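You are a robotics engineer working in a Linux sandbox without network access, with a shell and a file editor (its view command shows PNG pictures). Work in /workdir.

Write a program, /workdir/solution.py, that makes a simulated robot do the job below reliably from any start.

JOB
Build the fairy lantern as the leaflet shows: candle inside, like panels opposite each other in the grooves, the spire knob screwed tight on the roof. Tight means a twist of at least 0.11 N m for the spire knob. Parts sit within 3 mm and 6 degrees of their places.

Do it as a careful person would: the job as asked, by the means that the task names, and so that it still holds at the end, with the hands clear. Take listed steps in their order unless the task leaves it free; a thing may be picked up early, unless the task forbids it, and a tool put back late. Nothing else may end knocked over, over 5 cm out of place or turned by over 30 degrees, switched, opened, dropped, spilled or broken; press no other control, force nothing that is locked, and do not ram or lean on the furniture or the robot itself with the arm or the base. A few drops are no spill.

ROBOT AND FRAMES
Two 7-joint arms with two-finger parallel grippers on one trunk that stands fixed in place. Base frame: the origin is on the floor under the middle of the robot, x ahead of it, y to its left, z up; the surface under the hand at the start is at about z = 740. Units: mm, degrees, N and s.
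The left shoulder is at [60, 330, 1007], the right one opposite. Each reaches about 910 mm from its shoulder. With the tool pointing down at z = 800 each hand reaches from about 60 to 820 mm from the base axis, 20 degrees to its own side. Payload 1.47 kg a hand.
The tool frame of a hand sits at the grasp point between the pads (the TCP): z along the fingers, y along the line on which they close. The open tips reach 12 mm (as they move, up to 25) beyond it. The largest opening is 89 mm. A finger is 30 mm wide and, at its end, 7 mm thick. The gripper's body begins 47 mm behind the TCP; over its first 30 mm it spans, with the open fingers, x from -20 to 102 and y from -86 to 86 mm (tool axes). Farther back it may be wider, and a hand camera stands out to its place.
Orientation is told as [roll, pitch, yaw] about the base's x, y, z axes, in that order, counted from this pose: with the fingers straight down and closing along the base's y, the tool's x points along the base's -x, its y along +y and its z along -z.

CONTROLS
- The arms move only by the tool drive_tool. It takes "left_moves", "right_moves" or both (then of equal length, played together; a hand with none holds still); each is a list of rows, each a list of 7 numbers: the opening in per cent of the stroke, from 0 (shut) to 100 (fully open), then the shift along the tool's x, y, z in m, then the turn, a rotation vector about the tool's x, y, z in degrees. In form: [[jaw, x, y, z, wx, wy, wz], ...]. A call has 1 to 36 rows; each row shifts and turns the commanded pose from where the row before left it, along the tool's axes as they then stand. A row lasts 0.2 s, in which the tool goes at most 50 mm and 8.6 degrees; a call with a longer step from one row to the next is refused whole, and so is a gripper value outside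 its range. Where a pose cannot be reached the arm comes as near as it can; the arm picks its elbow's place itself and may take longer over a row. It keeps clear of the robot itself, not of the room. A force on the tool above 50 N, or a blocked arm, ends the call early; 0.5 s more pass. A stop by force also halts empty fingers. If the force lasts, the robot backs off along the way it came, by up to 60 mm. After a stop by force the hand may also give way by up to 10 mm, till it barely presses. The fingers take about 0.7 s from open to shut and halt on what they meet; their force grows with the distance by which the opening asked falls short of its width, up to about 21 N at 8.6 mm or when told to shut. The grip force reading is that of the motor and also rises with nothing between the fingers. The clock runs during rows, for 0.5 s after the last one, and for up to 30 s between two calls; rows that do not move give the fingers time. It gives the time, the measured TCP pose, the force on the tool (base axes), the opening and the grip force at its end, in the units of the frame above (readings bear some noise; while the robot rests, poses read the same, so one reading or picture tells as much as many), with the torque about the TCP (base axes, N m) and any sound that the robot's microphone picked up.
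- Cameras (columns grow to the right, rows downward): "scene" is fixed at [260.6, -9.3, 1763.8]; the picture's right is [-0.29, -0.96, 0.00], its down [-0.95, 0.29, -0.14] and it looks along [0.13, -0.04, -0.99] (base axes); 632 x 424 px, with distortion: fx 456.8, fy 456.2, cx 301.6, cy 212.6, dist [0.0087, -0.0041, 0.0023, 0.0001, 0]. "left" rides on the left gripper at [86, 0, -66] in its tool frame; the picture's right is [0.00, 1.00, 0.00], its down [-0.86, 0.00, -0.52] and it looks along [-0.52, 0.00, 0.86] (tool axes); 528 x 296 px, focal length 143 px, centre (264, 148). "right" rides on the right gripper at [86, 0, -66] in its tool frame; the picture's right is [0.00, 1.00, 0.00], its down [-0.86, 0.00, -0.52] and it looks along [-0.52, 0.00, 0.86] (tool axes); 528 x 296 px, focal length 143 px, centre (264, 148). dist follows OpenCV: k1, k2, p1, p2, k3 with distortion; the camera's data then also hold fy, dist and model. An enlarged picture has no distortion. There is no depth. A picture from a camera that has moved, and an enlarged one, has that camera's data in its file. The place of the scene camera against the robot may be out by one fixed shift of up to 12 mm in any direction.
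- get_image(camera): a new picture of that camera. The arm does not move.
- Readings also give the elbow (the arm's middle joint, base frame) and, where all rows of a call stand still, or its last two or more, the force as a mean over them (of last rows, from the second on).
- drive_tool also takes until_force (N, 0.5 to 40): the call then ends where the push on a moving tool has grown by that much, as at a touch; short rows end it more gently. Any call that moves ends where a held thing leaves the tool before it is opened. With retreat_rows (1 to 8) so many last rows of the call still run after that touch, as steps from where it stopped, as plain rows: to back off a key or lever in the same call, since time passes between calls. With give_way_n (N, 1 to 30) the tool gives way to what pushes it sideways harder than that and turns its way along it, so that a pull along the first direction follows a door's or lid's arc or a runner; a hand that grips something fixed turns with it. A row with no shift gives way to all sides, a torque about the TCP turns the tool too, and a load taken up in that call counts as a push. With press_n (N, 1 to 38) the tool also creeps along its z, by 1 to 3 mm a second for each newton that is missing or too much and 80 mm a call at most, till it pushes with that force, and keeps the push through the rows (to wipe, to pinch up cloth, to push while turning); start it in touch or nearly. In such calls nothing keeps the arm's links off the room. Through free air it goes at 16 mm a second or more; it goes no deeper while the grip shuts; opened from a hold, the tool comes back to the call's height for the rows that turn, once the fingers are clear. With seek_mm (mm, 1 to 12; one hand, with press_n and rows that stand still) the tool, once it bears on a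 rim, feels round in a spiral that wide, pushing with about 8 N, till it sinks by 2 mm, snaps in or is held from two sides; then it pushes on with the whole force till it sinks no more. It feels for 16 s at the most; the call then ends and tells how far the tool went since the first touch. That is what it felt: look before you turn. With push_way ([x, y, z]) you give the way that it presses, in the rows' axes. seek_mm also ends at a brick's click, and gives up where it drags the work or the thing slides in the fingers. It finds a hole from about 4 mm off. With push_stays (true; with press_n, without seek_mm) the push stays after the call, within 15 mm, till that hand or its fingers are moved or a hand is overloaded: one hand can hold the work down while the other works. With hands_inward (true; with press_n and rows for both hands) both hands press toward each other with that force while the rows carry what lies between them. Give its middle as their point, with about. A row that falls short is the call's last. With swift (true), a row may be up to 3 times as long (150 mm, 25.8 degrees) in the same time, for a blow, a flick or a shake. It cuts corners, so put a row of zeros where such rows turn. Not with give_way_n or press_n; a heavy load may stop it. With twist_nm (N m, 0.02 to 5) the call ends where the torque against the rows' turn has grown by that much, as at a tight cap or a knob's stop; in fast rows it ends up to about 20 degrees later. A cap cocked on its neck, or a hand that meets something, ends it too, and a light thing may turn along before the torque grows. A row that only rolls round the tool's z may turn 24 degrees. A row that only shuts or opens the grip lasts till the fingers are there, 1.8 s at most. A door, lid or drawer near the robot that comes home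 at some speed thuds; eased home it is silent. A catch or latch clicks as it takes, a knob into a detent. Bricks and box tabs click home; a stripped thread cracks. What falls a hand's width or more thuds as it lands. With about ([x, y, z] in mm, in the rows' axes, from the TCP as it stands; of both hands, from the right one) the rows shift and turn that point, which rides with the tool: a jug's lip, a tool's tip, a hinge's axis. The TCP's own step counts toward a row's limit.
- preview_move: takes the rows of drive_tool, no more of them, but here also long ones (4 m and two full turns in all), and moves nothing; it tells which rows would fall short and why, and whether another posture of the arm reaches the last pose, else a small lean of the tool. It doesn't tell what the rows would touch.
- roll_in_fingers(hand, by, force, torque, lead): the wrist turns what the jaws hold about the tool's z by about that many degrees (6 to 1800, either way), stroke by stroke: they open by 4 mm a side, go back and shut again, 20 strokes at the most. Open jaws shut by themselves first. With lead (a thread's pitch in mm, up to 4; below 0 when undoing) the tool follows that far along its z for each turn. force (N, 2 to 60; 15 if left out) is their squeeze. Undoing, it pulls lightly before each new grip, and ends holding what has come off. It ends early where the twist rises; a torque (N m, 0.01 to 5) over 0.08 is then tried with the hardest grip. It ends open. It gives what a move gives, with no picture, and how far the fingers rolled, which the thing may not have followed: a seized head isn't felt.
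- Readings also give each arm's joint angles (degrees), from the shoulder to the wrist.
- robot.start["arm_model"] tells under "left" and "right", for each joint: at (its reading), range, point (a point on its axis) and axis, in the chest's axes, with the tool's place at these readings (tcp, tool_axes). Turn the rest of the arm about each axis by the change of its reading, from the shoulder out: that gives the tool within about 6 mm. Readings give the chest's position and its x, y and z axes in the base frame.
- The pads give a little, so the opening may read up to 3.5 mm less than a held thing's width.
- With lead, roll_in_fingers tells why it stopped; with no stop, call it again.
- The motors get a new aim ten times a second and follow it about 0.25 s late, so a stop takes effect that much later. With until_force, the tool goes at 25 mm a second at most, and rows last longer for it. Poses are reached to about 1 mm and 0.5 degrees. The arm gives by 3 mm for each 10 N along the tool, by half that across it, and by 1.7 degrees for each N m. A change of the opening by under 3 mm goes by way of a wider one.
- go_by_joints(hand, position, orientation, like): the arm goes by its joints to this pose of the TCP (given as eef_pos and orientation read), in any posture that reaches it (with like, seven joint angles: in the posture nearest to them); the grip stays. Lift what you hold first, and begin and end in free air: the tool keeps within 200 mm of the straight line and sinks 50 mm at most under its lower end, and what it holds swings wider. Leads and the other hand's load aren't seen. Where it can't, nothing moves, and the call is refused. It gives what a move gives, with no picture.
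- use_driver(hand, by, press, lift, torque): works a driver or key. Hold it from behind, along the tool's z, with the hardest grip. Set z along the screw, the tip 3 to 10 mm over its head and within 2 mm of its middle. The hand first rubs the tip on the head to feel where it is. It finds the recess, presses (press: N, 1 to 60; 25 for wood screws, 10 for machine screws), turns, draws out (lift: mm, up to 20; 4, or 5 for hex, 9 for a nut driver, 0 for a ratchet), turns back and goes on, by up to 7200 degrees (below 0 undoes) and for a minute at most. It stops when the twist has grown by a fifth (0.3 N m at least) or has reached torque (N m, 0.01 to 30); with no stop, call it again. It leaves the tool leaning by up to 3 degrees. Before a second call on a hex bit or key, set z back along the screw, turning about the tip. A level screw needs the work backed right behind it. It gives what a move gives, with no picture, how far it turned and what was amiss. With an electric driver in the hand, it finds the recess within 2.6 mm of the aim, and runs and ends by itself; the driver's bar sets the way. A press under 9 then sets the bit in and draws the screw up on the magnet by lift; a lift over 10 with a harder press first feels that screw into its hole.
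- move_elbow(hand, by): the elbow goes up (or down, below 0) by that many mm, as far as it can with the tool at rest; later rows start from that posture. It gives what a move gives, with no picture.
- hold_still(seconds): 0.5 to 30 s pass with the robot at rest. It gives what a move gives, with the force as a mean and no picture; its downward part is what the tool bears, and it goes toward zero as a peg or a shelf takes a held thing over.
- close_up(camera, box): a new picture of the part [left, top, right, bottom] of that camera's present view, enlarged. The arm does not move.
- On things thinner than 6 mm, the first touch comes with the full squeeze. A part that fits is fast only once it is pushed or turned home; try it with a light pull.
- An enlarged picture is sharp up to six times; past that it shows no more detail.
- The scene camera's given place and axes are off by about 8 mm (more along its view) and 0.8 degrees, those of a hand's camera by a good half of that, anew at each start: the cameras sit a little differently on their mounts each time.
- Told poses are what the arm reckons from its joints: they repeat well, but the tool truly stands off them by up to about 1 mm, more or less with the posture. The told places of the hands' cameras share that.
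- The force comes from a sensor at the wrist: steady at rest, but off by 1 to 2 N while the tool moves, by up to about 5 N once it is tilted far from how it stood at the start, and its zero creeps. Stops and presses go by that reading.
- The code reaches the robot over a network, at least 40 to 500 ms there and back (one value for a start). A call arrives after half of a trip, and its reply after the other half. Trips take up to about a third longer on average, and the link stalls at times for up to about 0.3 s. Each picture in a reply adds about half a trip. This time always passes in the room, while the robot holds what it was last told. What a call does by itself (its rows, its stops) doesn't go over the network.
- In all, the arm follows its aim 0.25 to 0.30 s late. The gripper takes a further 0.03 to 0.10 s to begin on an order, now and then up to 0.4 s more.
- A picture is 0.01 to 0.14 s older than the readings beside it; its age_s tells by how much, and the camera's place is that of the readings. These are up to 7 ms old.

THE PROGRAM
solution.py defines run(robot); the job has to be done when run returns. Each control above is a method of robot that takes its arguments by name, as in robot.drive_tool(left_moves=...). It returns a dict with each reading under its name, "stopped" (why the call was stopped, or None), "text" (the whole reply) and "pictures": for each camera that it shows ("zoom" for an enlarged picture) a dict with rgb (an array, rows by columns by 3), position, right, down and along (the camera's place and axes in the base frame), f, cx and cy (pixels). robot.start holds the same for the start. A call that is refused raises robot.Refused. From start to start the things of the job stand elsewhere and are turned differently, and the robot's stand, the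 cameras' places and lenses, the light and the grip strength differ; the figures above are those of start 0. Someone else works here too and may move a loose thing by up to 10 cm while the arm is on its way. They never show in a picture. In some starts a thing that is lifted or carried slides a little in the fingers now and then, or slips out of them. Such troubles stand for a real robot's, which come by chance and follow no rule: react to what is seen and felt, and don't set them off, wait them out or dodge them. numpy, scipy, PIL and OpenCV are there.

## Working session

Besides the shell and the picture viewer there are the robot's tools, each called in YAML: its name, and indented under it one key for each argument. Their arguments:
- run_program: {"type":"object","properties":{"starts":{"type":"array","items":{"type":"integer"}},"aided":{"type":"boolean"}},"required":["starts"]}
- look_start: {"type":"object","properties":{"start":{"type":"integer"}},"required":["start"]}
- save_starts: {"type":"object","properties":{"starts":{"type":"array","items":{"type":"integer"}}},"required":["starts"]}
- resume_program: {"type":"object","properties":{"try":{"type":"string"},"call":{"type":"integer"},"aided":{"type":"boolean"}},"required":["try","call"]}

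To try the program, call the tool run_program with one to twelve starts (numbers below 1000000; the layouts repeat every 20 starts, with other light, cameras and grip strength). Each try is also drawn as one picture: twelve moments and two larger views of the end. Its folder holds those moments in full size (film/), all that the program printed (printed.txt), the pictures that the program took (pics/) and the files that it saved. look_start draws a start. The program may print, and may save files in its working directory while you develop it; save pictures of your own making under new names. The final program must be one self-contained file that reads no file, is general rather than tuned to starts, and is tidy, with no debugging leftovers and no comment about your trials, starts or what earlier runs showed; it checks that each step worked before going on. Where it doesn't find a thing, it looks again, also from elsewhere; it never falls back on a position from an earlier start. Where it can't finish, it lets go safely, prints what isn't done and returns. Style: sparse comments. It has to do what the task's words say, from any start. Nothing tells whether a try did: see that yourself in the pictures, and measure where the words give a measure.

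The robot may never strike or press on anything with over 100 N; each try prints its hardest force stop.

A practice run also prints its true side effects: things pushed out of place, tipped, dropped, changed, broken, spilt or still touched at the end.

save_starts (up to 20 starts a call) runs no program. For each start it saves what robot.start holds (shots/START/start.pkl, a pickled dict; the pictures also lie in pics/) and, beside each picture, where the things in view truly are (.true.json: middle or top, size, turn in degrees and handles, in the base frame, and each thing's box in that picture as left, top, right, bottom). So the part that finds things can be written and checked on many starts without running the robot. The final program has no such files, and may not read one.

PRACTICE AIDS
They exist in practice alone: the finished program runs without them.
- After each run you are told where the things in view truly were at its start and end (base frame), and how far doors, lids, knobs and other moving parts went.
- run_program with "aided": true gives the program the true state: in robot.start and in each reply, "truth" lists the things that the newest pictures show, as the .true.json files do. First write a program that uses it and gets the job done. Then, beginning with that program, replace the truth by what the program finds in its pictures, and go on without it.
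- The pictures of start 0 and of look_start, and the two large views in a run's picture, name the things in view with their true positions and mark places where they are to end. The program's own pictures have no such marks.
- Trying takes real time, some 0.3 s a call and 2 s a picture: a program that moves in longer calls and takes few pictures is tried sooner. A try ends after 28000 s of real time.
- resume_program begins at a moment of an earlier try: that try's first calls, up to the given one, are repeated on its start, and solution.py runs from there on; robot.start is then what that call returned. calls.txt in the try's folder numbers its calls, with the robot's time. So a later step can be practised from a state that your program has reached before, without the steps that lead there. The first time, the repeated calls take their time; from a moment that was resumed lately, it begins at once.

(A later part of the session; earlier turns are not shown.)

run_program:
  starts: [1120,1121,1122,1123,1124,1125,1126,1127,1128,1129,1133,1139]

```text
start 1120: the program ran to its end; ended at 920 s after 422 calls; force stops 0; side effects: none; picture: runs/046_start1120/film.png
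truly, at the start (base frame, mm): electric candle middle [289.0, -199.0, 777.0], turned -52.0 degrees; grooved post middle [330.0, 145.0, 813.0], turned -90.0 degrees; grooved post middle [400.0, 145.0, 813.0], turned -90.0 degrees; grooved post middle [470.0, 145.0, 813.0], turned -90.0 degrees; grooved post middle [540.0, 145.0, 813.0], turned -90.0 degrees; moon panel middle [327.0, 247.0, 803.0], turned -90.0 degrees; star panel middle [397.0, 247.0, 803.0], turned -90.0 degrees; moon panel middle [537.0, 247.0, 803.0], turned -90.0 degrees; star panel middle [467.0, 247.0, 803.0], turned -90.0 degrees; lantern roof middle [531.0, -205.0, 785.0], turned 75.0 degrees; spire knob middle [475.0, -333.0, 770.0], turned -38.0 degrees; lantern base middle [445.0, -15.0, 761.0], turned -90.0 degrees; lantern project board middle [435.0, -15.0, 754.0], turned -90.0 degrees; lantern leaflet middle [774.0, 67.0, 873.0], turned -82.0 degrees; purple t-shirt middle [625.0, 494.0, 775.0], its own corners (two of the hem, then the upper outer ends) [[668.0, 494.0, 745.0], [625.0, 510.0, 745.0], [576.0, 574.0, 745.0], [636.0, 388.0, 747.0]], the middle of its top edge [575.0, 469.0, 745.0], 20% lying open; shirt basket middle [620.0, 490.0, 765.0], turned -90.0 degrees
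truly, at the end (base frame, mm): electric candle middle [446.0, -15.0, 791.0], turned -83.0 degrees; grooved post middle [403.0, 28.0, 821.0], turned -91.0 degrees; grooved post middle [402.0, -58.0, 821.0], turned -1.0 degrees; grooved post middle [489.0, 28.0, 821.0], turned -90.0 degrees; grooved post middle [488.0, -58.0, 821.0], turned 89.0 degrees; moon panel middle [488.0, -16.0, 820.0], turned -90.0 degrees; star panel middle [445.0, -58.0, 820.0], turned 0.0 degrees; moon panel middle [402.0, -14.0, 820.0], turned -91.0 degrees; star panel middle [446.0, 28.0, 820.0], turned -1.0 degrees; lantern roof middle [445.0, -15.0, 905.0], turned 89.0 degrees; spire knob middle [445.0, -15.0, 950.0], turned -91.0 degrees; green t-shirt middle [615.0, -524.0, 775.0], its own corners (two of the hem, then the upper outer ends) [[572.0, -524.0, 745.0], [615.0, -540.0, 745.0], [664.0, -604.0, 745.0], [604.0, -418.0, 747.0]], the middle of its top edge [665.0, -499.0, 745.0], 20% lying open; shirt basket middle [620.0, -520.0, 765.0], turned -90.0 degrees; purple t-shirt middle [625.0, 494.0, 775.0], its own corners (two of the hem, then the upper outer ends) [[668.0, 494.0, 745.0], [625.0, 510.0, 745.0], [576.0, 574.0, 745.0], [636.0, 388.0, 747.0]], the middle of its top edge [575.0, 469.0, 745.0], 20% lying open; shirt basket middle [620.0, 490.0, 765.0], turned -90.0 degrees
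Trying again: a spire knob slipped out of the fingers.
The lantern is built.
t 920 calls 422 cpu 141

start 1121: the program ran to its end; ended at 819 s after 375 calls; force stops 0; side effects: none; picture: runs/046_start1121/film.png
truly, at the start (base frame, mm): electric candle middle [387.0, -58.0, 777.0], turned 41.0 degrees; grooved post middle [430.0, 245.0, 813.0], turned -90.0 degrees; grooved post middle [500.0, 245.0, 813.0], turned -90.0 degrees; grooved post middle [570.0, 245.0, 813.0], turned -90.0 degrees; grooved post middle [640.0, 245.0, 813.0], turned -90.0 degrees; moon panel middle [427.0, 347.0, 803.0], turned -90.0 degrees; star panel middle [497.0, 347.0, 803.0], turned -90.0 degrees; moon panel middle [637.0, 347.0, 803.0], turned -90.0 degrees; star panel middle [567.0, 347.0, 803.0], turned -90.0 degrees; lantern roof middle [634.0, -69.0, 785.0], turned 89.0 degrees; spire knob middle [358.0, 110.0, 759.0], turned -145.0 degrees; lantern base middle [545.0, 85.0, 761.0], turned -90.0 degrees; lantern project board middle [535.0, 85.0, 754.0], turned -90.0 degrees; purple t-shirt middle [725.0, 594.0, 775.0], its own corners (two of the hem, then the upper outer ends) [[768.0, 594.0, 745.0], [725.0, 610.0, 745.0], [676.0, 674.0, 745.0], [736.0, 488.0, 747.0]], the middle of its top edge [675.0, 569.0, 745.0], 20% lying open; shirt basket middle [720.0, 590.0, 765.0], turned -90.0 degrees; lantern leaflet middle [831.0, 1.0, 873.0], turned -90.0 degrees
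truly, at the end (base frame, mm): electric candle middle [545.0, 85.0, 791.0], turned -80.0 degrees; grooved post middle [587.0, 42.0, 821.0], turned 88.0 degrees; grooved post middle [501.0, 43.0, 821.0], turned 89.0 degrees; grooved post middle [502.0, 129.0, 821.0], turned -91.0 degrees; grooved post middle [588.0, 127.0, 821.0], turned -91.0 degrees; moon panel middle [588.0, 84.0, 820.0], turned 88.0 degrees; star panel middle [544.0, 42.0, 820.0], turned -1.0 degrees; moon panel middle [502.0, 86.0, 820.0], turned -92.0 degrees; star panel middle [546.0, 128.0, 820.0], turned -1.0 degrees; lantern roof middle [545.0, 85.0, 905.0], turned 88.0 degrees; spire knob middle [545.0, 85.0, 950.0], turned -136.0 degrees; green t-shirt middle [715.0, -424.0, 775.0], its own corners (two of the hem, then the upper outer ends) [[672.0, -424.0, 745.0], [715.0, -440.0, 745.0], [764.0, -504.0, 745.0], [704.0, -318.0, 747.0]], the middle of its top edge [765.0, -399.0, 745.0], 20% lying open; shirt basket middle [720.0, -420.0, 765.0], turned -90.0 degrees; purple t-shirt middle [725.0, 594.0, 775.0], its own corners (two of the hem, then the upper outer ends) [[768.0, 594.0, 745.0], [725.0, 610.0, 745.0], [676.0, 674.0, 745.0], [736.0, 488.0, 747.0]], the middle of its top edge [675.0, 569.0, 745.0], 20% lying open; shirt basket middle [720.0, 590.0, 765.0], turned -90.0 degrees
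The lantern is built.
t 819 calls 375 cpu 96

start 1122: the program ran to its end; ended at 888 s after 415 calls; force stops 0; side effects: none; picture: runs/046_start1122/film.png
truly, at the start (base frame, mm): electric candle middle [299.0, 29.0, 777.0], turned -106.0 degrees; grooved post middle [330.0, 95.0, 813.0], turned -90.0 degrees; grooved post middle [400.0, 95.0, 813.0], turned -90.0 degrees; grooved post middle [470.0, 95.0, 813.0], turned -90.0 degrees; grooved post middle [540.0, 95.0, 813.0], turned -90.0 degrees; moon panel middle [327.0, 197.0, 803.0], turned -90.0 degrees; star panel middle [397.0, 197.0, 803.0], turned -90.0 degrees; moon panel middle [537.0, 197.0, 803.0], turned -90.0 degrees; star panel middle [467.0, 197.0, 803.0], turned -90.0 degrees; lantern roof middle [472.0, -247.0, 785.0], turned 8.0 degrees; spire knob middle [362.0, -234.0, 770.0], turned 146.0 degrees; lantern base middle [445.0, -65.0, 761.0], turned -90.0 degrees; lantern project board middle [435.0, -65.0, 754.0], turned -90.0 degrees; purple t-shirt middle [625.0, 444.0, 775.0], its own corners (two of the hem, then the upper outer ends) [[668.0, 444.0, 745.0], [625.0, 460.0, 745.0], [576.0, 524.0, 745.0], [636.0, 338.0, 747.0]], the middle of its top edge [575.0, 419.0, 745.0], 20% lying open
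truly, at the end (base frame, mm): electric candle middle [445.0, -65.0, 791.0], turned -136.0 degrees; grooved post middle [403.0, -22.0, 821.0], turned -2.0 degrees; grooved post middle [489.0, -23.0, 821.0], turned -91.0 degrees; grooved post middle [402.0, -107.0, 821.0], turned -1.0 degrees; grooved post middle [488.0, -109.0, 821.0], turned 179.0 degrees; moon panel middle [488.0, -66.0, 820.0], turned 88.0 degrees; star panel middle [444.0, -108.0, 820.0], turned 179.0 degrees; moon panel middle [402.0, -64.0, 820.0], turned -92.0 degrees; star panel middle [446.0, -22.0, 820.0], turned -1.0 degrees; lantern roof middle [445.0, -65.0, 905.0], turned 178.0 degrees; spire knob middle [445.0, -65.0, 950.0], turned -62.0 degrees; green t-shirt middle [615.0, -574.0, 775.0], its own corners (two of the hem, then the upper outer ends) [[572.0, -574.0, 745.0], [615.0, -590.0, 745.0], [664.0, -654.0, 745.0], [604.0, -468.0, 747.0]], the middle of its top edge [665.0, -549.0, 745.0], 20% lying open; shirt basket middle [620.0, -570.0, 765.0], turned -90.0 degrees; purple t-shirt middle [625.0, 444.0, 775.0], its own corners (two of the hem, then the upper outer ends) [[668.0, 444.0, 745.0], [625.0, 460.0, 745.0], [576.0, 524.0, 745.0], [636.0, 338.0, 747.0]], the middle of its top edge [575.0, 419.0, 745.0], 20% lying open; shirt basket middle [620.0, 440.0, 765.0], turned -90.0 degrees
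Trying again: a roof is not where it was.
The lantern is built.
t 888 calls 415 cpu 162

start 1123: the program ran to its end; ended at 833 s after 374 calls; force stops 0; side effects: none; picture: runs/046_start1123/film.png
truly, at the start (base frame, mm): electric candle middle [308.0, -177.0, 777.0], turned -80.0 degrees; grooved post middle [330.0, 95.0, 813.0], turned -90.0 degrees; grooved post middle [400.0, 95.0, 813.0], turned -90.0 degrees; grooved post middle [470.0, 95.0, 813.0], turned -90.0 degrees; grooved post middle [540.0, 95.0, 813.0], turned -90.0 degrees; moon panel middle [327.0, 197.0, 803.0], turned -90.0 degrees; star panel middle [397.0, 197.0, 803.0], turned -90.0 degrees; moon panel middle [537.0, 197.0, 803.0], turned -90.0 degrees; star panel middle [467.0, 197.0, 803.0], turned -90.0 degrees; lantern roof middle [460.0, -337.0, 785.0], turned 103.0 degrees; spire knob middle [258.0, -158.0, 759.0], turned 14.0 degrees; lantern base middle [445.0, -65.0, 761.0], turned -90.0 degrees; lantern project board middle [435.0, -65.0, 754.0], turned -90.0 degrees; purple t-shirt middle [625.0, 444.0, 775.0], its own corners (two of the hem, then the upper outer ends) [[668.0, 444.0, 745.0], [625.0, 460.0, 745.0], [576.0, 524.0, 745.0], [636.0, 338.0, 747.0]], the middle of its top edge [574.0, 420.0, 745.0], 20% lying open; lantern leaflet middle [770.0, -99.0, 873.0], turned -84.0 degrees; shirt basket middle [620.0, 440.0, 765.0], turned -90.0 degrees
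truly, at the end (base frame, mm): electric candle middle [445.0, -65.0, 791.0], turned 160.0 degrees; grooved post middle [403.0, -21.0, 821.0], turned -91.0 degrees; grooved post middle [402.0, -108.0, 821.0], turned -1.0 degrees; grooved post middle [489.0, -22.0, 821.0], turned -91.0 degrees; grooved post middle [488.0, -108.0, 821.0], turned 179.0 degrees; moon panel middle [402.0, -64.0, 820.0], turned -91.0 degrees; star panel middle [446.0, -22.0, 820.0], turned -1.0 degrees; moon panel middle [488.0, -66.0, 820.0], turned -91.0 degrees; star panel middle [445.0, -108.0, 820.0], turned -1.0 degrees; lantern roof middle [445.0, -65.0, 905.0], turned -92.0 degrees; spire knob middle [445.0, -65.0, 950.0], turned -64.0 degrees; green t-shirt middle [616.0, -574.0, 775.0], its own corners (two of the hem, then the upper outer ends) [[572.0, -574.0, 745.0], [615.0, -590.0, 745.0], [664.0, -654.0, 745.0], [605.0, -468.0, 747.0]], the middle of its top edge [666.0, -549.0, 745.0], 20% lying open; shirt basket middle [620.0, -570.0, 765.0], turned -90.0 degrees; purple t-shirt middle [625.0, 444.0, 775.0], its own corners (two of the hem, then the upper outer ends) [[668.0, 444.0, 745.0], [625.0, 460.0, 745.0], [576.0, 524.0, 745.0], [636.0, 338.0, 747.0]], the middle of its top edge [574.0, 420.0, 745.0], 20% lying open; shirt basket middle [620.0, 440.0, 765.0], turned -90.0 degrees
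The lantern is built.
t 833 calls 374 cpu 97

start 1124: the program ran to its end; ended at 813 s after 377 calls; force stops 0; side effects: none; picture: runs/046_start1124/film.png
truly, at the start (base frame, mm): electric candle middle [246.0, 47.0, 766.0], turned 179.0 degrees; grooved post middle [330.0, 195.0, 813.0], turned -90.0 degrees; grooved post middle [400.0, 195.0, 813.0], turned -90.0 degrees; grooved post middle [470.0, 195.0, 813.0], turned -90.0 degrees; grooved post middle [540.0, 195.0, 813.0], turned -90.0 degrees; moon panel middle [327.0, 297.0, 803.0], turned -90.0 degrees; star panel middle [397.0, 297.0, 803.0], turned -90.0 degrees; moon panel middle [537.0, 297.0, 803.0], turned -90.0 degrees; star panel middle [467.0, 297.0, 803.0], turned -90.0 degrees; lantern roof middle [537.0, -210.0, 785.0], turned 46.0 degrees; spire knob middle [418.0, -98.0, 770.0], turned -9.0 degrees; lantern base middle [445.0, 35.0, 761.0], turned -90.0 degrees; purple t-shirt middle [625.0, 544.0, 775.0], its own corners (two of the hem, then the upper outer ends) [[668.0, 544.0, 745.0], [625.0, 560.0, 745.0], [576.0, 624.0, 745.0], [635.0, 438.0, 747.0]], the middle of its top edge [574.0, 520.0, 745.0], 20% lying open; shirt basket middle [620.0, 540.0, 765.0], turned -90.0 degrees; lantern project board middle [435.0, 35.0, 754.0], turned -90.0 degrees; lantern leaflet middle [776.0, -42.0, 873.0], turned -85.0 degrees
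truly, at the end (base frame, mm): electric candle middle [445.0, 36.0, 791.0], turned 178.0 degrees; grooved post middle [403.0, 79.0, 821.0], turned -1.0 degrees; grooved post middle [489.0, 78.0, 821.0], turned -91.0 degrees; grooved post middle [488.0, -8.0, 821.0], turned 89.0 degrees; grooved post middle [402.0, -7.0, 821.0], turned -1.0 degrees; moon panel middle [488.0, 35.0, 820.0], turned -91.0 degrees; star panel middle [446.0, 79.0, 820.0], turned -1.0 degrees; moon panel middle [402.0, 37.0, 820.0], turned 89.0 degrees; star panel middle [444.0, -8.0, 820.0], turned -1.0 degrees; lantern roof middle [445.0, 36.0, 905.0], turned -92.0 degrees; spire knob middle [445.0, 36.0, 950.0], turned -88.0 degrees; green t-shirt middle [616.0, -474.0, 775.0], its own corners (two of the hem, then the upper outer ends) [[572.0, -474.0, 745.0], [615.0, -490.0, 745.0], [664.0, -554.0, 745.0], [605.0, -368.0, 747.0]], the middle of its top edge [666.0, -449.0, 745.0], 20% lying open; shirt basket middle [620.0, -470.0, 765.0], turned -90.0 degrees; purple t-shirt middle [625.0, 544.0, 775.0], its own corners (two of the hem, then the upper outer ends) [[668.0, 544.0, 745.0], [625.0, 560.0, 745.0], [576.0, 624.0, 745.0], [635.0, 438.0, 747.0]], the middle of its top edge [574.0, 520.0, 745.0], 20% lying open; shirt basket middle [620.0, 540.0, 765.0], turned -90.0 degrees
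The lantern is built.
t 813 calls 377 cpu 102

start 1125: the program ran to its end; ended at 1134 s after 439 calls; force stops 0; side effects: none; picture: runs/046_start1125/film.png
truly, at the start (base frame, mm): electric candle middle [676.0, -198.0, 777.0], turned 93.0 degrees; grooved post middle [430.0, 95.0, 813.0], turned -90.0 degrees; grooved post middle [500.0, 95.0, 813.0], turned -90.0 degrees; grooved post middle [570.0, 95.0, 813.0], turned -90.0 degrees; grooved post middle [640.0, 95.0, 813.0], turned -90.0 degrees; moon panel middle [427.0, 197.0, 803.0], turned -90.0 degrees; star panel middle [497.0, 197.0, 803.0], turned -90.0 degrees; moon panel middle [637.0, 197.0, 803.0], turned -90.0 degrees; star panel middle [567.0, 197.0, 803.0], turned -90.0 degrees; lantern roof middle [407.0, -359.0, 785.0], turned 86.0 degrees; spire knob middle [414.0, -117.0, 770.0], turned 80.0 degrees; lantern base middle [545.0, -65.0, 761.0], turned -90.0 degrees; lantern project board middle [535.0, -65.0, 754.0], turned -90.0 degrees
truly, at the end (base frame, mm): electric candle middle [544.0, -64.0, 791.0], turned -56.0 degrees; grooved post middle [589.0, -22.0, 821.0], turned -91.0 degrees; grooved post middle [503.0, -21.0, 821.0], turned -1.0 degrees; grooved post middle [502.0, -107.0, 821.0], turned -1.0 degrees; grooved post middle [587.0, -108.0, 821.0], turned 89.0 degrees; moon panel middle [588.0, -66.0, 820.0], turned -91.0 degrees; star panel middle [546.0, -22.0, 820.0], turned -1.0 degrees; moon panel middle [502.0, -63.0, 820.0], turned -91.0 degrees; star panel middle [544.0, -108.0, 820.0], turned -1.0 degrees; lantern roof middle [545.0, -65.0, 905.0], turned -92.0 degrees; spire knob middle [545.0, -65.0, 950.0], turned 10.0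 degrees; green t-shirt middle [716.0, -574.0, 775.0], its own corners (two of the hem, then the upper outer ends) [[672.0, -574.0, 745.0], [715.0, -590.0, 745.0], [764.0, -654.0, 745.0], [705.0, -468.0, 747.0]], the middle of its top edge [766.0, -549.0, 745.0], 20% lying open; shirt basket middle [720.0, -570.0, 765.0], turned -90.0 degrees
Trying again: a post slipped out of the fingers.
Trying again: a roof slipped out of the fingers.
The lantern is built.
t 1134 calls 439 cpu 148

start 1126: the program ran to its end; ended at 836 s after 398 calls; force stops 0; side effects: none; picture: runs/046_start1126/film.png
truly, at the start (base frame, mm): electric candle middle [172.0, 216.0, 758.0], turned 83.0 degrees; grooved post middle [280.0, 245.0, 813.0], turned -90.0 degrees; grooved post middle [350.0, 245.0, 813.0], turned -90.0 degrees; grooved post middle [420.0, 245.0, 813.0], turned -90.0 degrees; grooved post middle [490.0, 245.0, 813.0], turned -90.0 degrees; moon panel middle [277.0, 347.0, 803.0], turned -90.0 degrees; star panel middle [347.0, 347.0, 803.0], turned -90.0 degrees; moon panel middle [487.0, 347.0, 803.0], turned -90.0 degrees; star panel middle [417.0, 347.0, 803.0], turned -90.0 degrees; lantern roof middle [471.0, -150.0, 785.0], turned 126.0 degrees; spire knob middle [206.0, 141.0, 762.0], turned -121.0 degrees; green t-shirt middle [565.0, -424.0, 775.0], its own corners (two of the hem, then the upper outer ends) [[522.0, -424.0, 745.0], [565.0, -440.0, 745.0], [614.0, -504.0, 745.0], [554.0, -318.0, 747.0]], the middle of its top edge [615.0, -399.0, 745.0], 20% lying open; shirt basket middle [570.0, -420.0, 765.0], turned -90.0 degrees; folded teal t-shirt middle [830.0, -380.0, 771.0], turned -89.0 degrees; folded teal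 t-shirt middle [840.0, -376.0, 750.0], turned -91.0 degrees; lantern leaflet middle [700.0, 10.0, 873.0], turned -82.0 degrees
truly, at the end (base frame, mm): electric candle middle [396.0, 85.0, 791.0], turned 11.0 degrees; grooved post middle [353.0, 128.0, 821.0], turned -91.0 degrees; grooved post middle [439.0, 127.0, 821.0], turned -90.0 degrees; grooved post middle [352.0, 42.0, 821.0], turned -1.0 degrees; grooved post middle [438.0, 41.0, 821.0], turned 88.0 degrees; moon panel middle [439.0, 84.0, 820.0], turned -91.0 degrees; star panel middle [396.0, 128.0, 820.0], turned -1.0 degrees; moon panel middle [352.0, 86.0, 820.0], turned 89.0 degrees; star panel middle [395.0, 42.0, 820.0], turned -1.0 degrees; lantern roof middle [396.0, 85.0, 905.0], turned -1.0 degrees; spire knob middle [396.0, 85.0, 950.0], turned 64.0 degrees; green t-shirt middle [565.0, -424.0, 775.0], its own corners (two of the hem, then the upper outer ends) [[522.0, -424.0, 745.0], [565.0, -440.0, 745.0], [614.0, -504.0, 745.0], [554.0, -318.0, 747.0]], the middle of its top edge [615.0, -399.0, 745.0], 20% lying open; purple t-shirt middle [575.0, 594.0, 775.0], its own corners (two of the hem, then the upper outer ends) [[618.0, 594.0, 745.0], [575.0, 610.0, 745.0], [526.0, 674.0, 745.0], [586.0, 488.0, 747.0]], the middle of its top edge [525.0, 569.0, 745.0], 20% lying open; shirt basket middle [570.0, -420.0, 765.0], turned -90.0 degrees; shirt basket middle [570.0, 590.0, 765.0], turned -90.0 degrees; folded teal t-shirt middle [830.0, -380.0, 771.0], turned -89.0 degrees
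The lantern is built.
t 836 calls 398 cpu 107

start 1127: the program ran to its end; ended at 837 s after 383 calls; force stops 0; side effects: none; picture: runs/046_start1127/film.png
truly, at the start (base frame, mm): electric candle middle [394.0, -226.0, 777.0], turned -172.0 degrees; grooved post middle [330.0, 95.0, 813.0], turned -90.0 degrees; grooved post middle [400.0, 95.0, 813.0], turned -90.0 degrees; grooved post middle [470.0, 95.0, 813.0], turned -90.0 degrees; grooved post middle [540.0, 95.0, 813.0], turned -90.0 degrees; moon panel middle [327.0, 197.0, 803.0], turned -90.0 degrees; star panel middle [397.0, 197.0, 803.0], turned -90.0 degrees; moon panel middle [537.0, 197.0, 803.0], turned -90.0 degrees; star panel middle [467.0, 197.0, 803.0], turned -90.0 degrees; lantern roof middle [393.0, -366.0, 785.0], turned -54.0 degrees; spire knob middle [244.0, -227.0, 759.0], turned -175.0 degrees; lantern base middle [445.0, -65.0, 761.0], turned -90.0 degrees; lantern project board middle [435.0, -65.0, 754.0], turned -90.0 degrees; lantern leaflet middle [769.0, -85.0, 873.0], turned -91.0 degrees; purple t-shirt middle [625.0, 444.0, 775.0], its own corners (two of the hem, then the upper outer ends) [[668.0, 444.0, 745.0], [625.0, 460.0, 745.0], [576.0, 524.0, 745.0], [636.0, 338.0, 747.0]], the middle of its top edge [574.0, 420.0, 745.0], 20% lying open; shirt basket middle [620.0, 440.0, 765.0], turned -90.0 degrees
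truly, at the end (base frame, mm): electric candle middle [445.0, -64.0, 791.0], turned 97.0 degrees; grooved post middle [488.0, -108.0, 821.0], turned 179.0 degrees; grooved post middle [489.0, -22.0, 821.0], turned -91.0 degrees; grooved post middle [402.0, -107.0, 821.0], turned -1.0 degrees; grooved post middle [403.0, -21.0, 821.0], turned -91.0 degrees; moon panel middle [402.0, -64.0, 820.0], turned -92.0 degrees; star panel middle [446.0, -22.0, 820.0], turned -1.0 degrees; moon panel middle [489.0, -66.0, 820.0], turned -91.0 degrees; star panel middle [444.0, -108.0, 820.0], turned -1.0 degrees; lantern roof middle [446.0, -65.0, 905.0], turned 178.0 degrees; spire knob middle [446.0, -65.0, 950.0], turned -23.0 degrees; green t-shirt middle [616.0, -574.0, 775.0], its own corners (two of the hem, then the upper outer ends) [[572.0, -574.0, 745.0], [615.0, -590.0, 745.0], [664.0, -654.0, 745.0], [605.0, -468.0, 747.0]], the middle of its top edge [666.0, -549.0, 745.0], 20% lying open; shirt basket middle [620.0, -570.0, 765.0], turned -90.0 degrees; purple t-shirt middle [625.0, 444.0, 775.0], its own corners (two of the hem, then the upper outer ends) [[668.0, 444.0, 745.0], [625.0, 460.0, 745.0], [576.0, 524.0, 745.0], [636.0, 338.0, 747.0]], the middle of its top edge [574.0, 420.0, 745.0], 20% lying open; shirt basket middle [620.0, 440.0, 765.0], turned -90.0 degrees
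The lantern is built.
t 837 calls 383 cpu 110

start 1128: the program ran to its end; ended at 2087 s after 875 calls; force stops 0; side effects: none; picture: runs/046_start1128/film.png
truly, at the start (base frame, mm): electric candle middle [558.0, 73.0, 777.0], turned 99.0 degrees; grooved post middle [330.0, 195.0, 813.0], turned -90.0 degrees; grooved post middle [400.0, 195.0, 813.0], turned -90.0 degrees; grooved post middle [470.0, 195.0, 813.0], turned -90.0 degrees; grooved post middle [540.0, 195.0, 813.0], turned -90.0 degrees; moon panel middle [327.0, 297.0, 803.0], turned -90.0 degrees; star panel middle [397.0, 297.0, 803.0], turned -90.0 degrees; moon panel middle [537.0, 297.0, 803.0], turned -90.0 degrees; star panel middle [467.0, 297.0, 803.0], turned -90.0 degrees; lantern roof middle [348.0, -236.0, 785.0], turned 152.0 degrees; spire knob middle [576.0, -51.0, 770.0], turned 95.0 degrees; lantern base middle [445.0, 35.0, 761.0], turned -90.0 degrees; lantern project board middle [435.0, 35.0, 754.0], turned -90.0 degrees; purple t-shirt middle [625.0, 544.0, 775.0], its own corners (two of the hem, then the upper outer ends) [[668.0, 544.0, 745.0], [625.0, 560.0, 745.0], [576.0, 624.0, 745.0], [636.0, 438.0, 747.0]], the middle of its top edge [575.0, 519.0, 745.0], 20% lying open; shirt basket middle [620.0, 540.0, 765.0], turned -90.0 degrees; lantern leaflet middle [714.0, -61.0, 873.0], turned -88.0 degrees
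truly, at the end (base frame, mm): electric candle middle [444.0, 30.0, 791.0], turned -113.0 degrees; grooved post middle [403.0, 75.0, 821.0], turned 89.0 degrees; grooved post middle [489.0, 73.0, 821.0], turned -92.0 degrees; grooved post middle [400.0, -11.0, 821.0], turned -90.0 degrees; grooved post middle [487.0, -13.0, 821.0], turned 89.0 degrees; moon panel middle [401.0, 33.0, 820.0], turned -91.0 degrees; star panel middle [400.0, 291.0, 800.0], turned -90.0 degrees; moon panel middle [488.0, 29.0, 820.0], turned 88.0 degrees; star panel middle [444.0, -11.0, 820.0], turned -2.0 degrees; lantern roof middle [348.0, -236.0, 785.0], turned 152.0 degrees; spire knob middle [576.0, -51.0, 770.0], turned 96.0 degrees; green t-shirt middle [615.0, -474.0, 775.0], its own corners (two of the hem, then the upper outer ends) [[572.0, -474.0, 745.0], [615.0, -490.0, 745.0], [664.0, -554.0, 745.0], [604.0, -368.0, 747.0]], the middle of its top edge [665.0, -449.0, 745.0], 20% lying open; shirt basket middle [620.0, -470.0, 765.0], turned -90.0 degrees; purple t-shirt middle [625.0, 544.0, 775.0], its own corners (two of the hem, then the upper outer ends) [[668.0, 544.0, 745.0], [625.0, 560.0, 745.0], [576.0, 624.0, 745.0], [636.0, 438.0, 747.0]], the middle of its top edge [575.0, 519.0, 745.0], 20% lying open; shirt basket middle [620.0, 540.0, 765.0], turned -90.0 degrees
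Trying again: a star panel is not in its place.
Trying again: a star panel does not go into its place.
Trying again: a star panel does not go into its place.
Trying again: a star panel is not where it was.
Trying again: a post is not in its place.
Trying again: a moon panel is not where it was.
Trying again: a post sits 4.3 mm and 4.1 degrees off.
Trying again: a post is not in its place.
Trying again: a post lay where no hand could take it.
Trying again: a post lay where no hand could take it.
Trying again: a post lay where no hand could take it.
Trying again: a star panel is not where it was.
Trying again: a star panel is not where it was.
Trying again: a star panel does not go into its place.
Trying again: a star panel does not go into its place.
Trying again: a star panel is not where it was.
Trying again: a star panel is not where it was.
Stopped, as a star panel cannot be built in. Not done: star panel, roof, spire knob.
t 2087 calls 875 cpu 463

start 1129: the program ran to its end; ended at 873 s after 382 calls; force stops 0; side effects: none; picture: runs/046_start1129/film.png
truly, at the start (base frame, mm): electric candle middle [579.0, -19.0, 777.0], turned -86.0 degrees; grooved post middle [330.0, 145.0, 813.0], turned -90.0 degrees; grooved post middle [400.0, 145.0, 813.0], turned -90.0 degrees; grooved post middle [470.0, 145.0, 813.0], turned -90.0 degrees; grooved post middle [540.0, 145.0, 813.0], turned -90.0 degrees; moon panel middle [327.0, 247.0, 803.0], turned -90.0 degrees; star panel middle [397.0, 247.0, 803.0], turned -90.0 degrees; moon panel middle [537.0, 247.0, 803.0], turned -90.0 degrees; star panel middle [467.0, 247.0, 803.0], turned -90.0 degrees; lantern roof middle [535.0, -227.0, 785.0], turned -172.0 degrees; spire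 knob middle [409.0, -294.0, 770.0], turned -180.0 degrees; lantern base middle [445.0, -15.0, 761.0], turned -90.0 degrees; lantern project board middle [435.0, -15.0, 754.0], turned -90.0 degrees
truly, at the end (base frame, mm): electric candle middle [446.0, -15.0, 791.0], turned -57.0 degrees; grooved post middle [403.0, 29.0, 821.0], turned 0.0 degrees; grooved post middle [489.0, 28.0, 821.0], turned -92.0 degrees; grooved post middle [402.0, -57.0, 821.0], turned -1.0 degrees; grooved post middle [488.0, -58.0, 821.0], turned 90.0 degrees; moon panel middle [488.0, -15.0, 820.0], turned 88.0 degrees; star panel middle [446.0, 28.0, 820.0], turned -2.0 degrees; moon panel middle [402.0, -13.0, 820.0], turned -92.0 degrees; star panel middle [444.0, -58.0, 820.0], turned -2.0 degrees; lantern roof middle [445.0, -14.0, 905.0], turned -2.0 degrees; spire knob middle [445.0, -14.0, 950.0], turned -83.0 degrees; green t-shirt middle [616.0, -524.0, 775.0], its own corners (two of the hem, then the upper outer ends) [[572.0, -524.0, 745.0], [615.0, -540.0, 745.0], [664.0, -604.0, 745.0], [605.0, -418.0, 747.0]], the middle of its top edge [666.0, -499.0, 745.0], 20% lying open; shirt basket middle [620.0, -520.0, 765.0], turned -90.0 degrees; purple t-shirt middle [625.0, 494.0, 775.0], its own corners (two of the hem, then the upper outer ends) [[668.0, 494.0, 745.0], [625.0, 510.0, 745.0], [576.0, 574.0, 745.0], [635.0, 388.0, 747.0]], the middle of its top edge [574.0, 470.0, 745.0], 20% lying open; shirt basket middle [620.0, 490.0, 765.0], turned -90.0 degrees
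The lantern is built.
t 873 calls 382 cpu 96

start 1133: the program ran to its end; ended at 808 s after 385 calls; force stops 0; side effects: none; picture: runs/046_start1133/film.png
truly, at the start (base frame, mm): electric candle middle [303.0, 31.0, 766.0], turned 122.0 degrees; grooved post middle [380.0, 195.0, 813.0], turned -90.0 degrees; grooved post middle [450.0, 195.0, 813.0], turned -90.0 degrees; grooved post middle [520.0, 195.0, 813.0], turned -90.0 degrees; grooved post middle [590.0, 195.0, 813.0], turned -90.0 degrees; moon panel middle [377.0, 297.0, 803.0], turned -90.0 degrees; star panel middle [447.0, 297.0, 803.0], turned -90.0 degrees; moon panel middle [587.0, 297.0, 803.0], turned -90.0 degrees; star panel middle [517.0, 297.0, 803.0], turned -90.0 degrees; lantern roof middle [504.0, -165.0, 785.0], turned 140.0 degrees; spire knob middle [290.0, -165.0, 759.0], turned -99.0 degrees; lantern base middle [495.0, 35.0, 761.0], turned -90.0 degrees; lantern project board middle [485.0, 35.0, 754.0], turned -90.0 degrees; purple t-shirt middle [675.0, 544.0, 775.0], its own corners (two of the hem, then the upper outer ends) [[718.0, 544.0, 745.0], [675.0, 560.0, 745.0], [626.0, 624.0, 745.0], [685.0, 438.0, 747.0]], the middle of its top edge [624.0, 520.0, 745.0], 20% lying open; shirt basket middle [670.0, 540.0, 765.0], turned -90.0 degrees
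truly, at the end (base frame, mm): electric candle middle [495.0, 35.0, 791.0], turned 32.0 degrees; grooved post middle [452.0, -8.0, 821.0], turned 89.0 degrees; grooved post middle [453.0, 78.0, 821.0], turned -91.0 degrees; grooved post middle [539.0, 77.0, 821.0], turned -90.0 degrees; grooved post middle [538.0, -8.0, 821.0], turned 89.0 degrees; moon panel middle [452.0, 36.0, 820.0], turned 90.0 degrees; star panel middle [496.0, 78.0, 820.0], turned -1.0 degrees; moon panel middle [539.0, 34.0, 820.0], turned -91.0 degrees; star panel middle [495.0, -8.0, 820.0], turned -1.0 degrees; lantern roof middle [495.0, 35.0, 905.0], turned 179.0 degrees; spire knob middle [495.0, 35.0, 950.0], turned 15.0 degrees; green t-shirt middle [666.0, -474.0, 775.0], its own corners (two of the hem, then the upper outer ends) [[622.0, -474.0, 745.0], [665.0, -490.0, 745.0], [714.0, -554.0, 745.0], [655.0, -368.0, 747.0]], the middle of its top edge [716.0, -449.0, 745.0], 20% lying open; shirt basket middle [670.0, -470.0, 765.0], turned -90.0 degrees; purple t-shirt middle [675.0, 544.0, 775.0], its own corners (two of the hem, then the upper outer ends) [[718.0, 544.0, 745.0], [675.0, 560.0, 745.0], [626.0, 624.0, 745.0], [685.0, 438.0, 747.0]], the middle of its top edge [624.0, 520.0, 745.0], 20% lying open; shirt basket middle [670.0, 540.0, 765.0], turned -90.0 degrees
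The lantern is built.
t 808 calls 385 cpu 100

start 1139: the program ran to its end; ended at 874 s after 404 calls; force stops 0; side effects: none; picture: runs/046_start1139/film.png
truly, at the start (base frame, mm): electric candle middle [381.0, 83.0, 777.0], turned 179.0 degrees; grooved post middle [380.0, 145.0, 813.0], turned -90.0 degrees; grooved post middle [450.0, 145.0, 813.0], turned -90.0 degrees; grooved post middle [520.0, 145.0, 813.0], turned -90.0 degrees; grooved post middle [590.0, 145.0, 813.0], turned -90.0 degrees; moon panel middle [377.0, 247.0, 803.0], turned -90.0 degrees; star panel middle [447.0, 247.0, 803.0], turned -90.0 degrees; moon panel middle [587.0, 247.0, 803.0], turned -90.0 degrees; star panel middle [517.0, 247.0, 803.0], turned -90.0 degrees; lantern roof middle [484.0, -274.0, 785.0], turned -6.0 degrees; spire knob middle [446.0, -145.0, 770.0], turned -179.0 degrees; lantern base middle [495.0, -15.0, 761.0], turned -90.0 degrees; lantern project board middle [485.0, -15.0, 754.0], turned -90.0 degrees; lantern leaflet middle [790.0, 110.0, 873.0], turned -90.0 degrees; purple t-shirt middle [675.0, 494.0, 775.0], its own corners (two of the hem, then the upper outer ends) [[718.0, 494.0, 745.0], [675.0, 510.0, 745.0], [626.0, 574.0, 745.0], [685.0, 388.0, 747.0]], the middle of its top edge [624.0, 470.0, 745.0], 20% lying open; shirt basket middle [670.0, 490.0, 765.0], turned -90.0 degrees
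truly, at the end (base frame, mm): electric candle middle [495.0, -15.0, 791.0], turned -177.0 degrees; grooved post middle [538.0, -58.0, 821.0], turned 89.0 degrees; grooved post middle [452.0, -58.0, 821.0], turned -1.0 degrees; grooved post middle [452.0, 29.0, 821.0], turned -90.0 degrees; grooved post middle [538.0, 28.0, 821.0], turned -91.0 degrees; moon panel middle [452.0, -14.0, 820.0], turned -91.0 degrees; star panel middle [494.0, -58.0, 820.0], turned -1.0 degrees; moon panel middle [538.0, -16.0, 820.0], turned 89.0 degrees; star panel middle [496.0, 29.0, 820.0], turned 0.0 degrees; lantern roof middle [495.0, -15.0, 905.0], turned -92.0 degrees; spire knob middle [495.0, -15.0, 950.0], turned 95.0 degrees; green t-shirt middle [666.0, -524.0, 775.0], its own corners (two of the hem, then the upper outer ends) [[622.0, -524.0, 745.0], [665.0, -540.0, 745.0], [714.0, -604.0, 745.0], [655.0, -418.0, 747.0]], the middle of its top edge [716.0, -499.0, 745.0], 20% lying open; shirt basket middle [670.0, -520.0, 765.0], turned -90.0 degrees; purple t-shirt middle [675.0, 494.0, 775.0], its own corners (two of the hem, then the upper outer ends) [[718.0, 494.0, 745.0], [675.0, 510.0, 745.0], [626.0, 574.0, 745.0], [685.0, 388.0, 747.0]], the middle of its top edge [624.0, 470.0, 745.0], 20% lying open; shirt basket middle [670.0, 490.0, 765.0], turned -90.0 degrees
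Trying again: a candle is not where it was.
The lantern is built.
t 874 calls 404 cpu 128
```

```bash
cd /workdir; ls; python3 dev/summ.py 046_start1128; wc -l dev/src/*; cat dev/lg.sh; cat dev/off2.py
```

```text
dev
dump.py
dump.txt
dump2.py
pics
runs
shots
solution.py
start0
== 046_start1128 Stopped, as a star panel cannot be built in. Not done: star panel, roof, spire knob.
    cand/l; post/l+p; post/l+p; post/l+p; post/l; moon/l; moon/l; star/l x4 sl18 dz18; star/l x3 sl18 dz-8;
   [287 597] TROUBLE in inspect : a star panel is not in its place
   [294 610] find_again [379.8 75.4 806.6] lean 2.8 yaw 86.4 cpu 14.3
   [333 703] TROUBLE in put : a star panel does not go into its place
   [358 756] TROUBLE in put : a star panel does not go into its place
   [362 766] MISSED [400.3 296.3 920.4] yaw 90 right tcp [398.6 293.3 912.7] yaw 90 tip [0.7 0.1] w 22.8 F [ 0.3 -0.3 0. ] Mz -0.01 J [ 62 65 -3 25 3 89 151]
   [363 768] MISSED [400.3 296.3 980.6] yaw 90 right tcp [397.7 291.3 920.8] yaw 90 tip [0.7 0.1] w 22.8 F [ 0.4 -0.2 0.3] Mz 0.0 J [ 62 66 -3 21 3 92 151]
   [369 780] TROUBLE in examine : a star panel is not where it was
   [376 792] find_again [402. 270. 794.3] lean 10.8 yaw -2.7 cpu 20.0
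    star/l/p15 dz-10;
   [401 867] TROUBLE in inspect : a post is not in its place
   [412 891] find_again [337.9 -9. 770.1] lean 77.9 yaw -16.6 cpu 24.9
   [418 929] TROUBLE in examine : a moon panel is not where it was
   [426 942] find_again [326.7 29.3 768.6] lean 103.5 yaw 14.0 cpu 18.3
    post/r/p-65/c149 relay
   [467 1049] hand_over done 
    post/r/p90/c112+p x2;
   [487 1088] TROUBLE in inspect : a post sits 4.3 mm and 4.1 degrees off
    post/l;
   [528 1173] TROUBLE in inspect : a post is not in its place
   [535 1185] find_again [335.2 78.7 767.1] lean 81.2 yaw -1.5 cpu 22.5
   [553 1247] TROUBLE in fetch : a post lay where no hand could take it
   [561 1272] find_again [335.2 76.5 768.1] lean 81.2 yaw -3.3 cpu 21.4
   [561 1272] TROUBLE in fetch : a post lay where no hand could take it
   [569 1313] find_again [335. 76.5 767.5] lean 80.9 yaw 1.7 cpu 22.6
   [577 1360] TROUBLE in fetch : a post lay where no hand could take it
   [588 1379] find_again [328. 56.3 763.1] lean 89.1 yaw 6.2 cpu 21.1
    post/l/p90/c116 relay
   [611 1448] hand_over done 
    post/l/p90/c113 x2; moon/l sl6; moon/l/p90/c119 relay
   [675 1582] hand_over done 
    moon/l/p90/c133 x2;
   [692 1624] TROUBLE in examine : a star panel is not where it was
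   [713 1678] find_again [365.9 294.7 768.6] lean 90.1 yaw -2.7 cpu 55.6
    star/l; star/r/p90/c124 relay
   [747 1780] TROUBLE in examine : a star panel is not where it was
   [757 1798] find_again [400.6 303.8 795. ] lean 0.9 yaw -0.7 cpu 15.8
   [792 1880] TROUBLE in put : a star panel does not go into its place
   [831 1955] TROUBLE in put : a star panel does not go into its place
   [843 1984] TROUBLE in examine : a star panel is not where it was
   [867 2039] find_again [533.6 317.2 800. ] lean 93.4 yaw -179.8 cpu 40.0
    star/r/p-115/c104 relay
   [874 2082] TROUBLE in examine : a star panel is not where it was
    [874  2082] 
  122 dev/src/a_head.py
  144 dev/src/b_shapes.py
  234 dev/src/c_vision.py
  156 dev/src/d_arm.py
  403 dev/src/e_bench.py
  579 dev/src/f_job.py
   10 dev/src/z_cont.py
   61 dev/src/z_data.py
  112 dev/src/z_debug.py
   22 dev/src/z_drop.py
   34 dev/src/z_place.py
   29 dev/src/z_resume.py
 1906 total
# usage: lg.sh run from to
awk -v a=$2 -v b=$3 '{n=substr($0,2,3)+0} /^\[/ && n>=a && n<=b' /workdir/runs/$1/log.txt | sed -e 's/  */ /g; s/\[ /[/g; s/ \]/]/g; s/ J \[.*//; s/ Mz [-0-9.]*//; s/views //; s/est-true/e/; s/{.until_force.: /{/; s/seen [0-9]* //; s/ panel//; s/\. / /g; s/\.\]/]/g' | cut -c1-${4:-170}
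"""offline helpers for job runs"""
import pickle,sys,time,json,glob
for f in ('a_head','b_shapes','c_vision','d_arm','e_bench','f_job'):
    exec(compile(open(f'/workdir/dev/src/{f}.py').read(),f,'exec'))
np.set_printoptions(precision=1,suppress=True,linewidth=170)
BYNAME={k.name:k for k in (BASE,POST,MOON,STAR,CANDLE,KNOB,ROOF)}
class FA: pass
def views(run):
    V=[]
    for i,v in enumerate(pickle.load(open(f'/workdir/runs/{run}/views.pkl','rb'))):
        a=FA(); a.side=v['side']; a.tool=v['tool']; a.opening=v['opening']; a.mount=v['mount']; a.balance=v['balance']; a.hold=v['hold']
        pic=dict(v['pic']); pic['rgb']=cv2.imdecode(pic['png'],1)
        w=View(a,pic); w.tag=v['tag']; w.raw=pic['rgb']; w.truth=v['truth'] or []; w.idx=i
        w.parts=[(BYNAME[n],T,placed,held) for n,T,placed,held in v['parts']]; V.append(w)
    return V
def truth_of(view,kind,near):
    c=[t for t in view.truth if kind.name.split()[0] in t['name'] and 'centre' in t]
    return min(c,key=lambda t:norm(np.array(t['centre'])-near)) if c else None
def overlay(view,items,s=2,crop=True,others=(),sunk=0):
    im=cv2.resize(view.raw,None,fx=s,fy=s,interpolation=cv2.INTER_CUBIC); P=[]
    for kind,T in items:
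        e=Edges(kind,T,view,0.6,[o for o in others if o[1] is not T],sunk); sure,_=e.match(np.zeros(len(e.point)))
        for p,o,q in zip((view.project(e.point)+.5)*s-.5,e.outer,sure):
            c=((0,255,255) if o else (60,120,255)) if q>.5 else ((255,0,0) if o else (255,0,255))
            cv2.circle(im,(int(round(p[0]*16)),int(round(p[1]*16))),10,c,-1,cv2.LINE_AA,4); P.append(p)
    if crop and P:
        P=np.array(P); a=np.maximum(P.min(0)-25,0).astype(int); b=(P.max(0)+25).astype(int); im=im[a[1]:b[1],a[0]:b[0]]
    return im
def sheet(ims,out='/tmp/m1.png',width=1600):
    rows=[[]];x=0
    for i in ims:
        if x+i.shape[1]>width and rows[-1]: rows.append([]);x=0
        rows[-1].append(i);x+=i.shape[1]+2
    H=sum(max(i.shape[0] for i in r)+2 for r in rows); W=max(sum(i.shape[1]+2 for i in r) for r in rows)
    M=np.zeros((H,W,3),np.uint8);y=0
    for r in rows:
        x=0
        for i in r: M[y:y+i.shape[0],x:x+i.shape[1]]=i; x+=i.shape[1]+2
        y+=max(i.shape[0] for i in r)+2
    cv2.imwrite(out,M[...,::-1])
class FakeRobot:
    def __init__(s,n=0): s.start=pickle.load(open(f'/workdir/shots/{n}/start.pkl','rb'))
def job_from(run, idx=-1):
    V=views(run); n=int(run.split('start')[1])%20; J=Job(FakeRobot(n))
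    J.parts=[Part(k,T) for k,T,placed,held in V[idx].parts]; J.base=J.parts[0]; J.board_z=J.base.pose[2,3]
    for v in V[:6]:
        w=[u for u in V if u.arm.side==v.arm.side][-1]; v.arm.mount=w.arm.mount; v.arm.balance=w.arm.balance
    J.board=find_board(V[:6],J.base.pose); J.fixtures.append(J.board)
    for p,(k,T,pl,h) in zip(J.parts,V[idx].parts):
        if pl: p.place=min(STEPS[k],key=lambda q:norm((J.base.pose@q)[:3,3]-T[:3,3]))
    first=[v for v in V if len(v.parts)>3]
    if first:
        keep=J.parts; J.parts=[Part(k,T) for k,T,pl,h in first[0].parts]; J.fixtures+=J.racks(); J.parts=keep
    return J,V
```

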